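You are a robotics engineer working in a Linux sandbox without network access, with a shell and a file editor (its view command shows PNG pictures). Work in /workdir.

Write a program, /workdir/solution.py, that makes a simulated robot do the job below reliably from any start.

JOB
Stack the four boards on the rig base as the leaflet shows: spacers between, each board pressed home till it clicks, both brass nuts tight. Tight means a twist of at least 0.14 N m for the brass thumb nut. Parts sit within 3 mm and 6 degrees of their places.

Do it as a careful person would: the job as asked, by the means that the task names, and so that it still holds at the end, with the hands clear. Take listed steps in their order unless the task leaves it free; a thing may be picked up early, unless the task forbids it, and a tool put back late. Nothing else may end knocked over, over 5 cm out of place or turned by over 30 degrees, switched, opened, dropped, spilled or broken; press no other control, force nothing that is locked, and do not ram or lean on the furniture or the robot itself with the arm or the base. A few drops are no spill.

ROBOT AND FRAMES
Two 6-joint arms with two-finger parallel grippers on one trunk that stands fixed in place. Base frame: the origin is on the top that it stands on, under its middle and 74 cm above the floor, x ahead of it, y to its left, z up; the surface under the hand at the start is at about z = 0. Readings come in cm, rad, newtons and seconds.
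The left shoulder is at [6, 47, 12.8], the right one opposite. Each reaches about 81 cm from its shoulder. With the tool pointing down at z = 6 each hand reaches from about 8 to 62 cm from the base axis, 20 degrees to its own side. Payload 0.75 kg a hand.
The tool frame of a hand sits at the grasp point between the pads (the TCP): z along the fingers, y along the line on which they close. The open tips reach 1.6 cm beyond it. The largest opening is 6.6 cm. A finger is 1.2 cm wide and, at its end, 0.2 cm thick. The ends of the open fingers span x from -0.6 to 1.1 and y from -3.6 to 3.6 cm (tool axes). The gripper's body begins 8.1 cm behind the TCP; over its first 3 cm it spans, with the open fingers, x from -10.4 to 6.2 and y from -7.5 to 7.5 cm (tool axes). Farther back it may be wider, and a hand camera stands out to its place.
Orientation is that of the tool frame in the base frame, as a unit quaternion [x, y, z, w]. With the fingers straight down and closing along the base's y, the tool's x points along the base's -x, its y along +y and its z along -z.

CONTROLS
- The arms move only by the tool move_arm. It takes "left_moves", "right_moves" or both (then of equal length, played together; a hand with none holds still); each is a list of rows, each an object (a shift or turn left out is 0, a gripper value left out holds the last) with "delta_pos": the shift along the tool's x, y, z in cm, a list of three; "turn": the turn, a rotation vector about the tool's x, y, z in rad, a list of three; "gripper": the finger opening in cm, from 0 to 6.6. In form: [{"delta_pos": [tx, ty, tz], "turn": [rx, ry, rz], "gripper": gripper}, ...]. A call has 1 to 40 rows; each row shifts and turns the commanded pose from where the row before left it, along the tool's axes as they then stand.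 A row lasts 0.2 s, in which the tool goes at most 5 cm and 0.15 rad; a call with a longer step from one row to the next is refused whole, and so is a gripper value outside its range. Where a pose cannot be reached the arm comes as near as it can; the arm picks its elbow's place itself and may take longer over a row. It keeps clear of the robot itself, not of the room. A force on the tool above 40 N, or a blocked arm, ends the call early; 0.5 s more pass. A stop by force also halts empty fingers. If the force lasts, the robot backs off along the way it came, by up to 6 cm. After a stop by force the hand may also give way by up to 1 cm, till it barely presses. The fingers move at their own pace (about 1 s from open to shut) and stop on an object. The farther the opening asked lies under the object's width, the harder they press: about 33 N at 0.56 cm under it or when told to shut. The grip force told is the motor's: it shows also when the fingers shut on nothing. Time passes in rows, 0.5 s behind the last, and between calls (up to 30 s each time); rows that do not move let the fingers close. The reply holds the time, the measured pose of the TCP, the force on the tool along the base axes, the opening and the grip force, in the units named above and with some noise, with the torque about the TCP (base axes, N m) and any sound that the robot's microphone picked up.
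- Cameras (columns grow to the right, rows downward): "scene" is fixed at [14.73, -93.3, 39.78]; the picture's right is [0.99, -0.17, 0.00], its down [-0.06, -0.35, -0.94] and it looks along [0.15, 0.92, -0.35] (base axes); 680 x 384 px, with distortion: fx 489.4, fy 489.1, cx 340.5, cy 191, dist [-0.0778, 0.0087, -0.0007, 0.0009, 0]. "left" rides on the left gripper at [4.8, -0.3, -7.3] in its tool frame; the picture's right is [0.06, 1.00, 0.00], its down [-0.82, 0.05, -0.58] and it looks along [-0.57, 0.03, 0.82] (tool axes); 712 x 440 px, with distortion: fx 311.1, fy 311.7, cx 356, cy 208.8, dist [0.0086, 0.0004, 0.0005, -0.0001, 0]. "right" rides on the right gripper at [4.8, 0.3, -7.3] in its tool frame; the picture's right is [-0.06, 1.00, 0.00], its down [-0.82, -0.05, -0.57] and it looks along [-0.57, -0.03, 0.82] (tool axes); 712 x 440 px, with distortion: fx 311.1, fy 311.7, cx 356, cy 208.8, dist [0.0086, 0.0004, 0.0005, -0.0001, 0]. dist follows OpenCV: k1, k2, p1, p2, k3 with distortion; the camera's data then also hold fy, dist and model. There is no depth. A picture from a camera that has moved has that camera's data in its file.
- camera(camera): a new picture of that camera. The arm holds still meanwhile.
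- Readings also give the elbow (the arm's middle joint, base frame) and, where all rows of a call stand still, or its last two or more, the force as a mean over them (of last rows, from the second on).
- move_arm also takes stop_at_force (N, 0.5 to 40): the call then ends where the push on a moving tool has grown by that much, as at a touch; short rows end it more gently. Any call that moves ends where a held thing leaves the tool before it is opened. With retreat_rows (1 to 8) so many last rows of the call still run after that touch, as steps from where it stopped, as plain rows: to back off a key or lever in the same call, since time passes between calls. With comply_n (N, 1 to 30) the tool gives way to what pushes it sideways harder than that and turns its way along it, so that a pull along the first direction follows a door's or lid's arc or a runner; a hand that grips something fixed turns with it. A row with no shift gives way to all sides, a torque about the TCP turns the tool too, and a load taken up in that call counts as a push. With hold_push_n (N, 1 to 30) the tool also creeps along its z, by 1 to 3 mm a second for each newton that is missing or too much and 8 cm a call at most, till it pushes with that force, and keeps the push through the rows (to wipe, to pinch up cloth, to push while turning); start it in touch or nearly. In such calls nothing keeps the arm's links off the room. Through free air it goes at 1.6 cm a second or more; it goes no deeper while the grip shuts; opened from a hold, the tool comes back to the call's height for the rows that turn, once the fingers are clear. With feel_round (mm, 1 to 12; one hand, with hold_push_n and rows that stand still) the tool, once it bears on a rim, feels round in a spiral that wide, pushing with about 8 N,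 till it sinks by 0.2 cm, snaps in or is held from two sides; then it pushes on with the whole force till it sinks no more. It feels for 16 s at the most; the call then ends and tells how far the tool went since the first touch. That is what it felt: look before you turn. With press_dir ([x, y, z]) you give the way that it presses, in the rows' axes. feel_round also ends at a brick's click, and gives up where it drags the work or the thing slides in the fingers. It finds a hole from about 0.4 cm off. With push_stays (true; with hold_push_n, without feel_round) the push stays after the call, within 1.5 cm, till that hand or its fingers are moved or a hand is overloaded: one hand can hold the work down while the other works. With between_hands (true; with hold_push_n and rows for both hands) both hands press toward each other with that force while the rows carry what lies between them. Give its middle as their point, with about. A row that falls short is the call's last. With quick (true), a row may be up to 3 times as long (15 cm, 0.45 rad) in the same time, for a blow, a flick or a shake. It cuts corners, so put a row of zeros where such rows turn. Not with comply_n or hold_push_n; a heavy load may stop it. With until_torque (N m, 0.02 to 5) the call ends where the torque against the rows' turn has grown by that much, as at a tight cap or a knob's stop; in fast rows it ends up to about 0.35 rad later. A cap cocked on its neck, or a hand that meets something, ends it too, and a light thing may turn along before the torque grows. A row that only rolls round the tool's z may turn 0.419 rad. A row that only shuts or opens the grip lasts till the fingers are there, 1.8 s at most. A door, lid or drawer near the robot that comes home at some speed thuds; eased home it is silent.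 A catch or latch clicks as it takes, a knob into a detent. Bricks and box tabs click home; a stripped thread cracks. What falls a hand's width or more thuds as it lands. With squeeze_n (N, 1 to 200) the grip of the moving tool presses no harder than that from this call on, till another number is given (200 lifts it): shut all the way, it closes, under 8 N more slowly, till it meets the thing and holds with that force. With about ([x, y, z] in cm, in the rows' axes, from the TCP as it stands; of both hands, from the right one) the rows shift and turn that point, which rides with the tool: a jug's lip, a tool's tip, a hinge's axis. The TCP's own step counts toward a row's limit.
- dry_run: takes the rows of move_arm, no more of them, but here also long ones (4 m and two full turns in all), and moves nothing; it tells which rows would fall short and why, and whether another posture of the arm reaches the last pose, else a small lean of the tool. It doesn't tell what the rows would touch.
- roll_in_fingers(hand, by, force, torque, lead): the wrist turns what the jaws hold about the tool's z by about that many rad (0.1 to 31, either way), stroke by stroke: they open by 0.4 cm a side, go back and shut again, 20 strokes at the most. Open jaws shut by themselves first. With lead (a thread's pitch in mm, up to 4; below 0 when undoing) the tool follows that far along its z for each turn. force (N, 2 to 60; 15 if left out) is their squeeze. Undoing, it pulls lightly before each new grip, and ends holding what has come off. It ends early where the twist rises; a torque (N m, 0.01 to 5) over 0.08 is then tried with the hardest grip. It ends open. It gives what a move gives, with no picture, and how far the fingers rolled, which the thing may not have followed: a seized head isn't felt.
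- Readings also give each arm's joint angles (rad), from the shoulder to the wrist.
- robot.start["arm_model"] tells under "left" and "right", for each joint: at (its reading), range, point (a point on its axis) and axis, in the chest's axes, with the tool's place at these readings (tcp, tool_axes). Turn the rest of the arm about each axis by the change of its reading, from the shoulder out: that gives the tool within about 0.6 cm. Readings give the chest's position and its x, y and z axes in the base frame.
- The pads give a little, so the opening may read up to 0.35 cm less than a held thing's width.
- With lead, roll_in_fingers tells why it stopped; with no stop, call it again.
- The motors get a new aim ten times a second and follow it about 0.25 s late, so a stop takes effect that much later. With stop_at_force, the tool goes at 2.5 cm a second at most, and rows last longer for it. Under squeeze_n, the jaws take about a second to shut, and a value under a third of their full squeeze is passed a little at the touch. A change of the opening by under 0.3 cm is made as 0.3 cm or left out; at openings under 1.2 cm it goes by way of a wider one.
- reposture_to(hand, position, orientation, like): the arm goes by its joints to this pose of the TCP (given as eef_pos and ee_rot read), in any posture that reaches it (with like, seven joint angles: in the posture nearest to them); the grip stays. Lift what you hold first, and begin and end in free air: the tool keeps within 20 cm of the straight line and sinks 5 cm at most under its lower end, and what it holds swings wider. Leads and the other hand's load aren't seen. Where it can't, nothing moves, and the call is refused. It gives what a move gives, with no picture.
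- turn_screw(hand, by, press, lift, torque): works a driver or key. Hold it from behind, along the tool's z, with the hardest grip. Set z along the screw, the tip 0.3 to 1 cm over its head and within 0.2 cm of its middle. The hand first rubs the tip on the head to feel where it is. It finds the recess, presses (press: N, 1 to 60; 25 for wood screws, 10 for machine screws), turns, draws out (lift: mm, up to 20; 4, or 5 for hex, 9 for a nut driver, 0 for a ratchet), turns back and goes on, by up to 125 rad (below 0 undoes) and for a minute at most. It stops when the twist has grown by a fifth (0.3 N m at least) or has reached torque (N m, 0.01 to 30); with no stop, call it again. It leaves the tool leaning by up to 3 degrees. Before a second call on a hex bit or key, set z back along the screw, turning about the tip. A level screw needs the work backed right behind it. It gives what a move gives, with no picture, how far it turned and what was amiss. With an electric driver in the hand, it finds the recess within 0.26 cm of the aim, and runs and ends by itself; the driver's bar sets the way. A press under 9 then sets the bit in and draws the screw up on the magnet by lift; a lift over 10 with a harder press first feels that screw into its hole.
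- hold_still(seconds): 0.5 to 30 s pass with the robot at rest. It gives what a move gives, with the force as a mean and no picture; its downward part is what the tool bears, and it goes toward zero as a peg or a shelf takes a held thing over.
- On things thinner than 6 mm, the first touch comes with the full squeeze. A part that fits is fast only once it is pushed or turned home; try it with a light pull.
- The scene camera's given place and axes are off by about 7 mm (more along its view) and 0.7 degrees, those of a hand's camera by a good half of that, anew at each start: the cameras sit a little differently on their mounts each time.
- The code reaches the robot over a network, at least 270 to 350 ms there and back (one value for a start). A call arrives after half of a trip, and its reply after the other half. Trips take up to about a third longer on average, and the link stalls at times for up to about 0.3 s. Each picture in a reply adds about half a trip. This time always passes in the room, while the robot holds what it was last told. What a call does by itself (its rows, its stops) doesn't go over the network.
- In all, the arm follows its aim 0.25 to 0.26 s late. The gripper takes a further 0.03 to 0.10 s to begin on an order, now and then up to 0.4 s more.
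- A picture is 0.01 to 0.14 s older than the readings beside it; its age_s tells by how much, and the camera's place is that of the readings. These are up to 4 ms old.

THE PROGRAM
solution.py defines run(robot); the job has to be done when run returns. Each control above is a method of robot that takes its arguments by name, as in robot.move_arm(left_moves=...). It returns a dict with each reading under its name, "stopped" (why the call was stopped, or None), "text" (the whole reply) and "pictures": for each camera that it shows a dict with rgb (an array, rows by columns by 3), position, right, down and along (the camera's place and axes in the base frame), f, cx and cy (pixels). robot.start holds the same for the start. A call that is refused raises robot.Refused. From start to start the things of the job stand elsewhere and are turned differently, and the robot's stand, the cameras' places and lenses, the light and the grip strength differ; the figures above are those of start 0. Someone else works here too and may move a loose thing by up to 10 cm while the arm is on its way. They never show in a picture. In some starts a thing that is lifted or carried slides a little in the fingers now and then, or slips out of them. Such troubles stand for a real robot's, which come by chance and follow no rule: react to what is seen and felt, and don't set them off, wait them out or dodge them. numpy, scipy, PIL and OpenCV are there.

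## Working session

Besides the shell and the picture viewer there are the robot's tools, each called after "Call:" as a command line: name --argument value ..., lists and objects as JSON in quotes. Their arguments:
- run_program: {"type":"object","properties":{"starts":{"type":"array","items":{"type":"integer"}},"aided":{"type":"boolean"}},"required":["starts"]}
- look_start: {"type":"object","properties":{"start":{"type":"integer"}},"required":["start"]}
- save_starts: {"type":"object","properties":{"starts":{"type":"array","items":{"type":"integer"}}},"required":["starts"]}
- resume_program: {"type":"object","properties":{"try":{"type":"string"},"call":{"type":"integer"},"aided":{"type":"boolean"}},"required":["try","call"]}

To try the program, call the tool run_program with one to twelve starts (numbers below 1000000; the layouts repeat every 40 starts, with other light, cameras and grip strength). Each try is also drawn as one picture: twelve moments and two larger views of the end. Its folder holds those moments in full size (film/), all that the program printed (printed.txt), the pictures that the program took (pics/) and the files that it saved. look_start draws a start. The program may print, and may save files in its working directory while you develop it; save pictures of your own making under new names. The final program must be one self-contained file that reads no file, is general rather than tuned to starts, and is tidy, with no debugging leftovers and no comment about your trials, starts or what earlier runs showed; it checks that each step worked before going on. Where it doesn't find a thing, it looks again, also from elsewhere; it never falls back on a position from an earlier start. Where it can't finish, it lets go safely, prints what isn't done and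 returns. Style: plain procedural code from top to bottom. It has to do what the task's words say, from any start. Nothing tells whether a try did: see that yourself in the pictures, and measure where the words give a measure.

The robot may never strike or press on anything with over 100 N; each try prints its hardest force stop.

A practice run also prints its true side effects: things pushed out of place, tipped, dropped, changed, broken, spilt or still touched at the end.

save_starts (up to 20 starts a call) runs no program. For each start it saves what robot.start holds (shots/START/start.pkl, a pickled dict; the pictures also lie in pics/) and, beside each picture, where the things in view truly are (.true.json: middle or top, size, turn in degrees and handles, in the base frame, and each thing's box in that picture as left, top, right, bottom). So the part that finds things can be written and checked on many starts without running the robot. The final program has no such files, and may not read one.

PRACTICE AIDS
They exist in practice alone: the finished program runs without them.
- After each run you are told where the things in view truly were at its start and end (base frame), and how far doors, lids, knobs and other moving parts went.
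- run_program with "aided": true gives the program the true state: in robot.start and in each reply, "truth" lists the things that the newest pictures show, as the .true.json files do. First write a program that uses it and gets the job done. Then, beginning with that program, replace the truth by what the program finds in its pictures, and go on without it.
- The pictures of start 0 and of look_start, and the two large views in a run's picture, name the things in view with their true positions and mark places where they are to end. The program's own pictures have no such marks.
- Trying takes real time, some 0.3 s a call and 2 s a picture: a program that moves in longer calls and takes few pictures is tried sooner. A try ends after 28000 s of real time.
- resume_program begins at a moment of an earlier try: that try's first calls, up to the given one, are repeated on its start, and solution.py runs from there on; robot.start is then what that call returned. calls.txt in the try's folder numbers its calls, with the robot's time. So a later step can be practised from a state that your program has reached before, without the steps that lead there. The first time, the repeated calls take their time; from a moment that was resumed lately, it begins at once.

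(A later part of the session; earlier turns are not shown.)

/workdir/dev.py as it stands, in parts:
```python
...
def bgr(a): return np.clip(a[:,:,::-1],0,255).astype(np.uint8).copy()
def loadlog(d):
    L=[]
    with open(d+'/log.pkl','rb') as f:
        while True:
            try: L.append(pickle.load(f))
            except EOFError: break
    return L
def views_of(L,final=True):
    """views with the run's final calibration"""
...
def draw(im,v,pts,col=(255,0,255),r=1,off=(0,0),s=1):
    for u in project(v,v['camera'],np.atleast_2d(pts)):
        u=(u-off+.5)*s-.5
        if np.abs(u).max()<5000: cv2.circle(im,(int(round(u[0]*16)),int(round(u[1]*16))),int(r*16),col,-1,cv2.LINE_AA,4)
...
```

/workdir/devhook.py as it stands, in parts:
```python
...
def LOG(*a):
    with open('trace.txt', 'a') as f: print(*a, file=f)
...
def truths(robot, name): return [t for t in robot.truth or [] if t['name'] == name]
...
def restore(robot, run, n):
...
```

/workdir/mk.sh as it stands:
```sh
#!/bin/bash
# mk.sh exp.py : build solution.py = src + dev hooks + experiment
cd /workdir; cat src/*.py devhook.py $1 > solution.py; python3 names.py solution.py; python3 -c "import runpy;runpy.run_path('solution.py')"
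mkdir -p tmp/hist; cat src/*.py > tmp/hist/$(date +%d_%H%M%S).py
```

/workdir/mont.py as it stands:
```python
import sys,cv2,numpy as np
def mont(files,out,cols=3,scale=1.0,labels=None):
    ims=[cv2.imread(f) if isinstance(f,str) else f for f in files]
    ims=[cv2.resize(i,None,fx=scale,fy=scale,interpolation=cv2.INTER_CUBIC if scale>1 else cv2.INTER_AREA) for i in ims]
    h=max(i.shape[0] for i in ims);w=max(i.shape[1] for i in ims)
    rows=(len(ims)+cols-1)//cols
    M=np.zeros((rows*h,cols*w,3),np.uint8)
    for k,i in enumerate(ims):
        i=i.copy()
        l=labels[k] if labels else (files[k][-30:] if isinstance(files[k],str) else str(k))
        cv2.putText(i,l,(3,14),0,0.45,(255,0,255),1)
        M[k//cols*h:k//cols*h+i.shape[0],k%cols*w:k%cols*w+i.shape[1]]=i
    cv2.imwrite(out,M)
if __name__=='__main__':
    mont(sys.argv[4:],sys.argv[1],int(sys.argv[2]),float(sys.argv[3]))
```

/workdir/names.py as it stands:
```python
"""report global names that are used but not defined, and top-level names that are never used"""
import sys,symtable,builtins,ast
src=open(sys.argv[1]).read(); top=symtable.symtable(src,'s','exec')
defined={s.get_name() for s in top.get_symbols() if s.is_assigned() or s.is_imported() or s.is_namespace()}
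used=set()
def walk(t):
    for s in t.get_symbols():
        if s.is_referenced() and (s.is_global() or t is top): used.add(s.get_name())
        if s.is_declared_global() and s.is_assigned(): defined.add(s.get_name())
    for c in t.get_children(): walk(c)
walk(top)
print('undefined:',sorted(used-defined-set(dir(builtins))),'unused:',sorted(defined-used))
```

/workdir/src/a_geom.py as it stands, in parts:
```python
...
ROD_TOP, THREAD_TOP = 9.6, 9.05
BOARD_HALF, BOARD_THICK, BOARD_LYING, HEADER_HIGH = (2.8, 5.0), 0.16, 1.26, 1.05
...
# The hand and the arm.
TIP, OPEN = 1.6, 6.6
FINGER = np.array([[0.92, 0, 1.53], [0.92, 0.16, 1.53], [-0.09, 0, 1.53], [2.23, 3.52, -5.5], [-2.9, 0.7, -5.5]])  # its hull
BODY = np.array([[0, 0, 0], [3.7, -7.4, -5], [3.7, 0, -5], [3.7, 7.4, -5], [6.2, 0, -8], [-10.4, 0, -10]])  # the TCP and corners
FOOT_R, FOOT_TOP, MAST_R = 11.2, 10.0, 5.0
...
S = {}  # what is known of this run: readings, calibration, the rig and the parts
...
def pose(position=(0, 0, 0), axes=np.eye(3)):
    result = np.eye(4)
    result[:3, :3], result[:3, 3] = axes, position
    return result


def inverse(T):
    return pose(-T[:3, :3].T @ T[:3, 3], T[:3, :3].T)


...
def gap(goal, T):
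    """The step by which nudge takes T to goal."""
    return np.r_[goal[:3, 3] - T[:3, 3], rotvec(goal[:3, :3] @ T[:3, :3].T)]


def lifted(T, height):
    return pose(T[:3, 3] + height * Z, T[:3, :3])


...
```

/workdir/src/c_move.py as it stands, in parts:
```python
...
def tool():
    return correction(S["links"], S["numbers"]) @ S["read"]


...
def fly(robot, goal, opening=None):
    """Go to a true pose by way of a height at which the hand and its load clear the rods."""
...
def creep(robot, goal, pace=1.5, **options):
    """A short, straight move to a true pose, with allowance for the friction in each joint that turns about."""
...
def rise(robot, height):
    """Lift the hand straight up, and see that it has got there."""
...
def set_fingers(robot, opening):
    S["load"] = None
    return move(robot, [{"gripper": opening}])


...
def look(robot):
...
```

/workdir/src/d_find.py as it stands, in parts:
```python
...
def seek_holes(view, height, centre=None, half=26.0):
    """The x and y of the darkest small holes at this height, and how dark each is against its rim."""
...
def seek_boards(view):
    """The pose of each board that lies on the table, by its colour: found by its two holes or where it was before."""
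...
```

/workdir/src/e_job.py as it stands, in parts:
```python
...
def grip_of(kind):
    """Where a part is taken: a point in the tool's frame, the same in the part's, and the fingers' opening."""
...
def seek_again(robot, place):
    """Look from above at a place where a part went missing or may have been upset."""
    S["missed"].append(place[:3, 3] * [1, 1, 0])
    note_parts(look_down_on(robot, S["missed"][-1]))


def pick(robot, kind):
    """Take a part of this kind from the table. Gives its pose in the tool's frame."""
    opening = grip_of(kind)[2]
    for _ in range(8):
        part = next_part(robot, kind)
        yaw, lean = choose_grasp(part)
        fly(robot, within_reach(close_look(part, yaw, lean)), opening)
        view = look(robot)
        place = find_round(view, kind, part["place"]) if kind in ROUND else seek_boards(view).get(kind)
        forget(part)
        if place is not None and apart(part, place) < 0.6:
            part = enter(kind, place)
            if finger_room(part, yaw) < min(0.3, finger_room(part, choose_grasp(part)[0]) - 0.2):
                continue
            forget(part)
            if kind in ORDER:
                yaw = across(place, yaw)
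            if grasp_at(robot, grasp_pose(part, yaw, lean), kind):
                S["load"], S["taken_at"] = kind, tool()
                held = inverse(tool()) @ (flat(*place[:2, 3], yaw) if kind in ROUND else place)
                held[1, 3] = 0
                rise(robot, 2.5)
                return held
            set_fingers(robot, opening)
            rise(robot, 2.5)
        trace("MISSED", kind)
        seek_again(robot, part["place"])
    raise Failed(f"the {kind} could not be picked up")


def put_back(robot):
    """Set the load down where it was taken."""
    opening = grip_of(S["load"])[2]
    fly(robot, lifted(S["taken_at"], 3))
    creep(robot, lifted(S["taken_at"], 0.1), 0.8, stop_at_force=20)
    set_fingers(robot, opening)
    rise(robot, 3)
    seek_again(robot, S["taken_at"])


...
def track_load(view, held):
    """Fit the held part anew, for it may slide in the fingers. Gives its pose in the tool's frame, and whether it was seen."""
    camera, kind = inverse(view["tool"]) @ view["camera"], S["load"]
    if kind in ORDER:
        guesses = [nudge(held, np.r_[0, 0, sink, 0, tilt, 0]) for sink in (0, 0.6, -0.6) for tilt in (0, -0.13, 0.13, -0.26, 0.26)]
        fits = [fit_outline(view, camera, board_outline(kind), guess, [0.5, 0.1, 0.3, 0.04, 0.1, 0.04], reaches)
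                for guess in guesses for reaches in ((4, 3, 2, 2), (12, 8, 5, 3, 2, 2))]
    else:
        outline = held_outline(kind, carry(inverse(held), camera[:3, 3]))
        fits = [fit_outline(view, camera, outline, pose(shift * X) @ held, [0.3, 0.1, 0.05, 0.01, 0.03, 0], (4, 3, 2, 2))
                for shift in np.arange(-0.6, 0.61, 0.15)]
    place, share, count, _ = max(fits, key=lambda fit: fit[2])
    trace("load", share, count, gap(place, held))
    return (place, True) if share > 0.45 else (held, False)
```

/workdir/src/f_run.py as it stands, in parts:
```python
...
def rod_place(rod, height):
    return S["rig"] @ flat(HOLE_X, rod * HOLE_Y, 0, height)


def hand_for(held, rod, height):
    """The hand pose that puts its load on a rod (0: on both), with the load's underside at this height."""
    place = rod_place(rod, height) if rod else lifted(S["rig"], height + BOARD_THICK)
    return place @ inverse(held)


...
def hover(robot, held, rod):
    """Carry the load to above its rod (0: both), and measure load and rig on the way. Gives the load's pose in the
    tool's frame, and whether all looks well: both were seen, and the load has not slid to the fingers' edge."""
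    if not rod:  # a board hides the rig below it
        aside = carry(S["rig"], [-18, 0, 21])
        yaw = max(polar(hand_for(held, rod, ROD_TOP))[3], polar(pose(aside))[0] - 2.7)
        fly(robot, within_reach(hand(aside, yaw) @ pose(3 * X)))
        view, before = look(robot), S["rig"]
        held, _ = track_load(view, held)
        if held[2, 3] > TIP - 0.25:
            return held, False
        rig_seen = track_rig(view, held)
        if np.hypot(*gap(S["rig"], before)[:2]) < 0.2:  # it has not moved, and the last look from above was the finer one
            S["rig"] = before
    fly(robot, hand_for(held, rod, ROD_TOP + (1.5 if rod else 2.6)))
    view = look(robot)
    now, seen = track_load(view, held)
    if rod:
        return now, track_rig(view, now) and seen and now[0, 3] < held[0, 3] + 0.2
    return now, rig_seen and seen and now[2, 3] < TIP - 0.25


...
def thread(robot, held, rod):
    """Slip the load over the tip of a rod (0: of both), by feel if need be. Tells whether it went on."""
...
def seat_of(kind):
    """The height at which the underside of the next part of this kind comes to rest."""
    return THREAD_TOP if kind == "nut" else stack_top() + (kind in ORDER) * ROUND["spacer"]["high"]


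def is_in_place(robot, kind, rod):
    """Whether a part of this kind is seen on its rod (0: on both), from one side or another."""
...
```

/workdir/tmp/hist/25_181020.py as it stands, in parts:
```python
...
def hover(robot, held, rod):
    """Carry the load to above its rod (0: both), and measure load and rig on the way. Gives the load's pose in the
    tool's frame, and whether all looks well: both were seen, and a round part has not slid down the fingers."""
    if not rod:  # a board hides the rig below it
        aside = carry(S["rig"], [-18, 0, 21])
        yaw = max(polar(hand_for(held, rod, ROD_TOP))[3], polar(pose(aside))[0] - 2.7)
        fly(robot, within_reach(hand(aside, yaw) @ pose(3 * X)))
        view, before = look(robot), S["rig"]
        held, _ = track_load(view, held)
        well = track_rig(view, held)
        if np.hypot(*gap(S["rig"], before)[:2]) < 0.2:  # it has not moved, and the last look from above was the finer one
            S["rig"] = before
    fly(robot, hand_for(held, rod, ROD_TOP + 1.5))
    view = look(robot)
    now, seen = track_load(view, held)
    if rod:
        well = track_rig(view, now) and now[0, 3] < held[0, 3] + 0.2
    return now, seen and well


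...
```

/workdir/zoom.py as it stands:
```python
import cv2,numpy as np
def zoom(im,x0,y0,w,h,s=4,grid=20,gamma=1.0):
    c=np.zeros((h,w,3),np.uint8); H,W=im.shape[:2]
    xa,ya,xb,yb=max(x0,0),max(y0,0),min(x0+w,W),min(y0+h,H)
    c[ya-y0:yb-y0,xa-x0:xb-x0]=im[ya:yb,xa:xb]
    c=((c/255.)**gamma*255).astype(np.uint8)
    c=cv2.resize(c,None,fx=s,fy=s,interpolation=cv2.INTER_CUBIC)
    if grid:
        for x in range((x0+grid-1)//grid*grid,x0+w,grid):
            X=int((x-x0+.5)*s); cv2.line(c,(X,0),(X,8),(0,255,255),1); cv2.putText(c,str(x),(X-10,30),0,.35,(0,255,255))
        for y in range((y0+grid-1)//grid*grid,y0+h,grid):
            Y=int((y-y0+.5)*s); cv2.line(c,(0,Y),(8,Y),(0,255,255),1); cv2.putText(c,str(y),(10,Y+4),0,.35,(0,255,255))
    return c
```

Call:
resume_program --try "032_start872" --call 142 --aided true

```text
start 872: the program ran to its end; ended at 264 s after 6 calls; force stops 0; side effects: none; picture: runs/034_start872/film.png
truly, at the start (base frame, cm): nylon spacer middle [23.7, -7.3, 0.8], turned -120.0 degrees; nylon spacer middle [19.7, -15.5, 0.8], turned -75.0 degrees; nylon spacer middle [11.5, -15.8, 0.8], turned 136.0 degrees; nylon spacer middle [19.6, -26.4, 0.8], turned -114.0 degrees; nylon spacer middle [15.1, -2.3, 0.8], turned -59.0 degrees; nylon spacer middle [13.7, 0.8, 0.8], turned -120.0 degrees; nylon spacer middle [16.8, -40.6, 0.8], turned -79.0 degrees; green rig board middle [41.2, -36.1, 1.1], turned -122.0 degrees; red rig board middle [27.6, 2.0, 1.1], turned -86.0 degrees; blue rig board middle [30.3, -38.1, 1.1], turned -91.0 degrees; white rig board middle [40.9, 1.3, 1.1], turned -69.0 degrees; brass thumb nut middle [15.7, -16.8, 0.9], turned 162.0 degrees; brass thumb nut middle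 [17.1, -10.8, 0.9], turned -83.0 degrees; thumb nut middle [23.0, 41.2, 11.4], turned -90.0 degrees; cage lid middle [23.0, 34.0, 11.5], turned -90.0 degrees; leaflet middle [59.0, 34.0, 13.3], turned -90.0 degrees
truly, at the end (base frame, cm): nylon spacer middle [29.9, -21.1, 2.6], turned 150.0 degrees; nylon spacer middle [19.7, -15.5, 0.8], turned -75.0 degrees; nylon spacer middle [29.9, -21.2, 4.3], turned -136.0 degrees; nylon spacer middle [29.9, -12.8, 4.3], turned -86.0 degrees; green rig board middle [30.5, -17.0, 3.5], turned -90.0 degrees; red rig board middle [27.7, 2.0, 1.1], turned -86.0 degrees; blue rig board middle [30.3, -38.1, 1.1], turned -91.0 degrees; white rig board middle [40.9, 1.3, 1.1], turned -69.0 degrees; brass thumb nut middle [15.7, -16.8, 0.9], turned 162.0 degrees; brass thumb nut middle [17.1, -10.8, 0.9], turned -83.0 degrees; thumb nut middle [23.0, 41.2, 11.4], turned -90.0 degrees; red tray middle [23.3, 16.4, 1.3], turned -90.0 degrees; rig base middle [30.5, -17.0, 4.8], turned -90.0 degrees; thumb nut middle [23.0, 26.8, 11.4], turned -90.0 degrees; cage lid middle [23.0, 34.0, 11.5], turned -90.0 degrees; leaflet middle [59.0, 34.0, 13.3], turned -90.0 degrees
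```

```bash
cd /workdir; cut -c1-330 runs/034_start872/trace.txt | head -30
```

```text
[] [{'name': 'red rig board', 'centre': [27.7, 2.0, 1.1], 'size': [10.0, 5.6, 2.3], 'yaw': -86.0, 'tilt': 0, 'foot_top_z': [0.0, 2.3]}]
```

```bash
cd /workdir; cat > tmp/t72.py <<'E'
import sys; sys.path.insert(0,'/workdir')
from dev import *
def trace(*a): pass
import dev; dev.trace=trace
L=loadlog('runs/034_start872'); v=views_of(L)[-1]
im=bgr(v['rgb']); h,d=seek_holes(v,BOARD_LYING)
draw(im,v,np.c_[h,np.full(len(h),BOARD_LYING)],r=1.5)
print(len(h),d.min(),[(x,round(float(y),2)) for x,y in zip(h,d) if np.hypot(*(x-[27.7,2]))<6])
print(seek_boards(v).keys())
cv2.imwrite('tmp/a.png',im)
E
python3 tmp/t72.py
```

```text
70 0.08216095 [(array([26.53,  6.54]), 0.99), (array([30.23,  0.44]), 0.31), (array([28.93,  1.74]), 0.25), (array([28.03,  1.74]), 0.25), (array([29.93,  5.14]), 0.21), (array([30.03,  2.74]), 0.18), (array([26.13,  1.54]), 0.17), (array([26.83,  3.14]), 0.17), (array([26.93,  1.84]), 0.15), (array([28.03,  2.84]), 0.15), (array([30.13,  1.54]), 0.14), (array([28.83,  2.84]), 0.13), (array([25.23,  1.24]), 0.11), (array([28.63,  4.84]), 0.11), (array([29.93,  3.84]), 0.1)]
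dict_keys(['white'])
```

View /workdir/tmp/a.png

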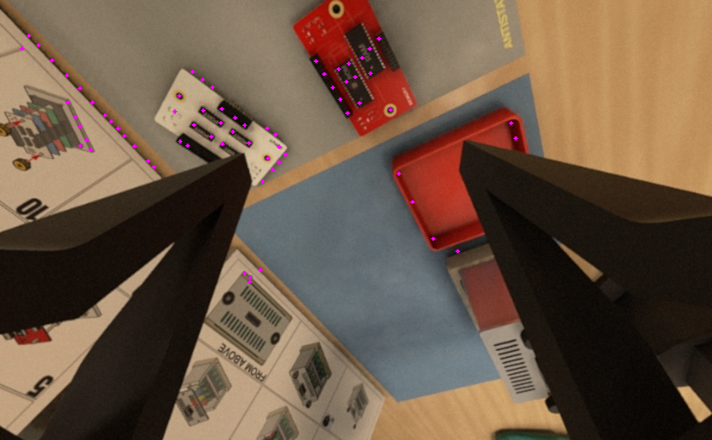

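```bash
cd /workdir; python3 - <<'E'
p='src/e_job.py'; s=open(p).read()
s=s.replace('''S["load"], S["taken_at"] = kind, tool()''','''S["load"], S["taken"] = kind, (part, tool())''')
s=s.replace('''    opening = grip_of(S["load"])[2]
    fly(robot, lifted(S["taken_at"], 3))
    creep(robot, lifted(S["taken_at"], 0.1), 0.8, stop_at_force=20)
    set_fingers(robot, opening)
    rise(robot, 3)
    seek_again(robot, S["taken_at"])
''','''    part, grasp = S["taken"]
    fly(robot, lifted(grasp, 3))
    creep(robot, lifted(grasp, 0.1), 0.8, stop_at_force=20)
    set_fingers(robot, grip_of(part["kind"])[2])
    rise(robot, 3)
    S["parts"].append(part)
''')
open(p,'w').write(s)
p='src/f_run.py'; s=open(p).read()
s=s.replace('''        held, _ = track_load(view, held)
        if held[2, 3] > TIP - 0.25:
            return held, False
''','''        held, _ = track_load(view, held)
        if held[2, 3] > SLID_OUT:
            return held, False
''')
s=s.replace("now[2, 3] < TIP - 0.25","now[2, 3] < SLID_OUT")
open(p,'w').write(s)
p='src/a_geom.py'; s=open(p).read()
s=s.replace('TIP, OPEN = 1.6, 6.6\n','TIP, OPEN = 1.6, 6.6\nSLID_OUT = TIP - 0.25  # a board whose face lies farther down the fingers hangs by its headers alone\n')
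open(p,'w').write(s)
E
grep -n "taken_at" src/*.py; sed -n '/^def deliver/,/^def seat_of/p' src/f_run.py
```

```text
def deliver(robot, kind, rod, wary):
    """Fetch a part, thread it on its rod (0: on both), lower it and let go; or else put it back and tell False."""
    held = pick(robot, kind)
    if rod and joints_for(hand_for(held, rod, ROD_TOP + 2)) is None:
        held = held @ flat(0, 0, np.pi)
    held, well = hover(robot, held, rod)
    if (well or not wary) and thread(robot, held, rod):
        creep(robot, hand_for(held, rod, seat_of(kind) + {"nut": 0, "spacer": 0.1}.get(kind, 0.4)))
        trace("seated", gap(hand_for(held, rod, seat_of(kind)), tool()))
        if depth_of(held) > ROD_TOP - seat_of(kind) - 1.1:
            return True
    trace("PUT BACK")
    put_back(robot)
    locate_rig(robot)
    return False


def seat_of(kind):
```

```bash
cd /workdir; python3 - <<'E'
p='src/f_run.py'; s=open(p).read()
s=s.replace('''    tool's frame, and whether all looks well: both were seen, and the load has not slid to the fingers' edge."""''','''    tool's frame, and whether all looks well: both were seen, and a round part has not slid down the fingers."""''')
s=s.replace("    return now, rig_seen and seen and now[2, 3] < SLID_OUT\n","    return now, rig_seen and seen\n")
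s=s.replace('''    if (well or not wary) and thread(robot, held, rod):''','''    if (rod or held[2, 3] <= SLID_OUT) and (well or not wary) and thread(robot, held, rod):''')
open(p,'w').write(s)
p='src/e_job.py'; s=open(p).read()
s=s.replace("for sink in (0, 0.6, -0.6)","for sink in (0, 0.6, 1.3, -0.6)")
open(p,'w').write(s)
E
cat > exp/e19.py <<'E'

def run(robot):
    robot = restore(robot, '031_start1027', 413)
    try:
        held = inverse(tool()) @ rod_place(1, ROD_TOP + 1.5)
        held[1, 3] = 0; held[0, 3] = 0.4; held[2, 3] = 0.9 + 1.25
        held, seen = track_load(look(robot), held)
        LOG(held, seen)
        global creep
        real = creep
        S['rig'] = pose([0.25, 0.1, 0]) @ S['rig']
        LOG(thread(robot, held, 1), truths(robot, 'rig base'))
        creep(robot, hand_for(held, 1, seat_of('nut')))
        trace("seated", gap(hand_for(held, 1, seat_of('nut')), tool()))
        set_fingers(robot, 3.5); rise(robot, 3)
        LOG(is_in_place(robot, 'nut', 1), truths(robot, 'brass thumb nut'))
    except Exception: LOG(traceback.format_exc()[-300:])
E
./mk.sh exp/e19.py
```

```text
undefined: [] unused: ['copy', 'own', 'time']
```

Call:
resume_program --try "031_start1027" --call 413 --aided true

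```text
start 1027: the program ran to its end; ended at 789 s after 10 calls; force stops 0; side effects: none; picture: runs/035_start1027/film.png
truly, at the start (base frame, cm): nylon spacer middle [18.1, -13.2, 0.8], turned -116.0 degrees; nylon spacer middle [27.6, -22.7, 0.8], turned -123.0 degrees; nylon spacer middle [17.1, -7.9, 0.8], turned -117.0 degrees; nylon spacer middle [17.4, -24.9, 0.8], turned 171.0 degrees; nylon spacer middle [22.2, 6.7, 0.8], turned 64.0 degrees; nylon spacer middle [13.7, -20.4, 0.8], turned -61.0 degrees; nylon spacer middle [23.5, -1.9, 0.8], turned -110.0 degrees; nylon spacer middle [16.8, -31.7, 0.8], turned -72.0 degrees; green rig board middle [45.1, -25.5, 1.1], turned -87.0 degrees; red rig board middle [34.2, 4.9, 1.1], turned -86.0 degrees; blue rig board middle [33.5, -32.8, 1.1], turned -120.0 degrees; white rig board middle [42.0, 5.5, 1.1], turned -94.0 degrees; brass thumb nut middle [25.7, -7.9, 0.9], turned -94.0 degrees; brass thumb nut middle [26.4, -12.3, 0.9], turned -95.0 degrees; rig base middle [35.5, -12.0, 4.8], turned -90.0 degrees; black cartridge middle [27.0, -57.6, 0.9], turned -84.0 degrees
truly, at the end (base frame, cm): nylon spacer middle [34.8, -7.7, 4.3], turned -166.0 degrees; nylon spacer middle [34.8, -16.1, 2.6], turned -173.0 degrees; nylon spacer middle [34.8, -7.8, 7.7], turned -139.0 degrees; nylon spacer middle [34.8, -7.8, 2.6], turned 179.0 degrees; nylon spacer middle [34.9, -7.7, 6.0], turned -154.0 degrees; green rig board middle [35.4, -11.9, 3.5], turned -91.0 degrees; red rig board middle [35.4, -11.9, 5.2], turned -91.0 degrees; blue rig board middle [35.4, -11.9, 6.9], turned -91.0 degrees; white rig board middle [35.4, -11.9, 8.6], turned -91.0 degrees; brass thumb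 nut middle [34.8, -16.1, 9.5], turned 121.0 degrees; brass thumb nut middle [34.9, -7.7, 9.9], turned -89.0 degrees; cage lid middle [28.0, 39.0, 11.5], turned -90.0 degrees; rig base middle [35.4, -11.9, 4.8], turned -91.0 degrees; thumb nut middle [28.0, 31.8, 11.4], turned -90.0 degrees; program card middle [28.0, 37.6, 6.6], turned -90.0 degrees; serial card middle [28.0, 34.8, 6.6], turned -90.0 degrees
```

```bash
cd /workdir; cut -c1-330 runs/035_start1027/trace.txt | head -30
```

```text
   414 load 0.72 36 [ 0.1 -0.8 -0.4  0.1  0.3 -0. ]
[[-1.    0.01 -0.    0.41]
 [ 0.01  1.   -0.   -0.08]
 [ 0.   -0.   -1.    2.11]
 [ 0.    0.    0.    1.  ]] True
   416 aligned [ 0.9  0.7  0.4  0.1 -0.2 -0.2] F [-0.6, 1.9, 1.7] Tz -0.09
   417 down [ 0.6  0.4  2.2 -0.1 -0.3  0.3] F [-0.5, 0.3, 7.8] Tz 0.15
   418 further [ 1.5  0.8  6.1  0.1 -0.5  0.3] F [1.7, 1.5, 11.7] Tz 0.1
True [{'name': 'rig base', 'centre': [35.5, -12.0, 4.8], 'size': [14.0, 9.4, 9.6], 'yaw': -90.0, 'tilt': 0, 'foot_top_z': [0.0, 9.6]}]
   419 seated [ 1.7  0.3  0.5  0.2  0.  -0.4] F [-7.8, -10.7, 4.8] Tz -0.12
   423 round 0.90 36 [-0.21 -0.02 -0.04]
True [{'name': 'brass thumb nut', 'centre': [34.8, -16.1, 9.5], 'size': [2.3, 2.3, 1.7], 'yaw': 121.0, 'tilt': 0, 'foot_top_z': [8.6, 10.3]}, {'name': 'brass thumb nut', 'centre': [34.9, -7.7, 9.9], 'size': [2.3, 2.3, 1.7], 'yaw': -89.0, 'tilt': 0, 'foot_top_z': [9.1, 10.8]}]
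```

```bash
cd /workdir; cat > exp/e19.py <<'E'

def run(robot):
    robot = restore(robot, '031_start1027', 418)
    try:
        held = np.array([[-1,.01,0,.41],[.01,1,0,-.08],[0,0,-1,2.11],[0,0,0,1]])
        global creep, settle
        real = creep, settle
        creep = settle = lambda *a, **k: None
        LOG(thread(robot, held, 1), truths(robot, 'rig base'))
        creep, settle = real
        creep(robot, hand_for(held, 1, seat_of('nut')))
        trace("seated", gap(hand_for(held, 1, seat_of('nut')), tool()))
        set_fingers(robot, 3.5); rise(robot, 3)
        LOG(is_in_place(robot, 'nut', 1), truths(robot, 'brass thumb nut'))
    except Exception: LOG(traceback.format_exc()[-300:])
E
./mk.sh exp/e19.py
```

```text
undefined: [] unused: ['copy', 'own', 'time']
```

Call:
resume_program --try "031_start1027" --call 418 --aided true

```text
start 1027: the program ran to its end; ended at 807 s after 6 calls; force stops 0; side effects: none; picture: runs/036_start1027/film.png
truly, at the start (base frame, cm): nylon spacer middle [18.1, -13.2, 0.8], turned -116.0 degrees; nylon spacer middle [27.6, -22.7, 0.8], turned -123.0 degrees; nylon spacer middle [17.1, -7.9, 0.8], turned -117.0 degrees; nylon spacer middle [17.4, -24.9, 0.8], turned 171.0 degrees; nylon spacer middle [22.2, 6.7, 0.8], turned 64.0 degrees; nylon spacer middle [13.7, -20.4, 0.8], turned -61.0 degrees; nylon spacer middle [23.5, -1.9, 0.8], turned -110.0 degrees; nylon spacer middle [16.8, -31.7, 0.8], turned -72.0 degrees; green rig board middle [45.1, -25.5, 1.1], turned -87.0 degrees; red rig board middle [34.2, 4.9, 1.1], turned -86.0 degrees; blue rig board middle [33.5, -32.8, 1.1], turned -120.0 degrees; white rig board middle [42.0, 5.5, 1.1], turned -94.0 degrees; brass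 thumb nut middle [25.7, -7.9, 0.9], turned -94.0 degrees; brass thumb nut middle [26.4, -12.3, 0.9], turned -95.0 degrees; rig base middle [35.5, -12.0, 4.8], turned -90.0 degrees; black cartridge middle [27.0, -57.6, 0.9], turned -84.0 degrees
truly, at the end (base frame, cm): nylon spacer middle [33.8, -7.7, 4.3], turned -163.0 degrees; nylon spacer middle [33.9, -7.7, 7.7], turned -136.0 degrees; nylon spacer middle [33.9, -7.7, 2.6], turned -178.0 degrees; nylon spacer middle [33.9, -7.6, 6.0], turned -152.0 degrees; green rig board middle [34.6, -11.9, 3.5], turned -88.0 degrees; red rig board middle [34.6, -11.9, 5.2], turned -88.0 degrees; blue rig board middle [34.6, -11.9, 6.9], turned -88.0 degrees; white rig board middle [34.6, -11.9, 8.6], turned -88.0 degrees; brass thumb nut middle [34.2, -16.1, 9.5], turned 123.0 degrees; brass thumb nut middle [33.9, -7.7, 9.9], turned -89.0 degrees; thumb nut middle [28.0, 46.2, 11.4], turned -90.0 degrees; cage lid middle [28.0, 39.0, 11.5], turned -90.0 degrees; rig base middle [34.6, -11.9, 4.8], turned -88.0 degrees; thumb nut middle [28.0, 31.8, 11.4], turned -90.0 degrees; processor card middle [28.0, 43.2, 6.6], turned -90.0 degrees; new card middle [28.0, 40.4, 6.6], turned -90.0 degrees
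```

```bash
cd /workdir; cut -c1-330 runs/036_start1027/trace.txt | head -30
```

```text
   418 aligned [ 7.2 -1.6 10.6 -0.4  1.7 -1.3] F [1.5, 1.3, -0.9] Tz -0.01
   418 down [ 7.2 -1.6  7.1 -0.4  1.7 -1.3] F [1.5, 1.3, -0.9] Tz -0.01
   419 load 0.72 36 [-0.2  0.  -1.1  0.1 -0.3 -0. ]
   419 rig [(0.32, 34), (0.53, 51), (0.33, 20), (0.68, 36)] [ 2.4  1.4  0.2  0.  -0.   0.8]
   419 rig [(0.89, 84), (0.89, 84), (0.9, 54), (0.92, 55)] [-6.9  1.4  0.1  0.  -0.   0.8]
True [{'name': 'rig base', 'centre': [34.8, -11.9, 4.8], 'size': [14.0, 9.4, 9.6], 'yaw': -89.0, 'tilt': 0, 'foot_top_z': [0.0, 9.6]}]
   420 seated [ 1.6 -0.1  1.8 -0.1  0.3 -0.1] F [-5.9, -7.5, -6.1] Tz 0.02
   424 round 0.90 36 [-0.2  -0.   -0.03]
True [{'name': 'brass thumb nut', 'centre': [34.2, -16.1, 9.5], 'size': [2.3, 2.3, 1.7], 'yaw': 123.0, 'tilt': 0, 'foot_top_z': [8.6, 10.3]}, {'name': 'brass thumb nut', 'centre': [33.9, -7.7, 9.9], 'size': [2.3, 2.3, 1.7], 'yaw': -89.0, 'tilt': 0, 'foot_top_z': [9.1, 10.8]}]
```

```bash
cd /workdir; ./mk.sh exp/none.py
```

```text
undefined: [] unused: ['copy', 'own', 'restore', 'time']
```

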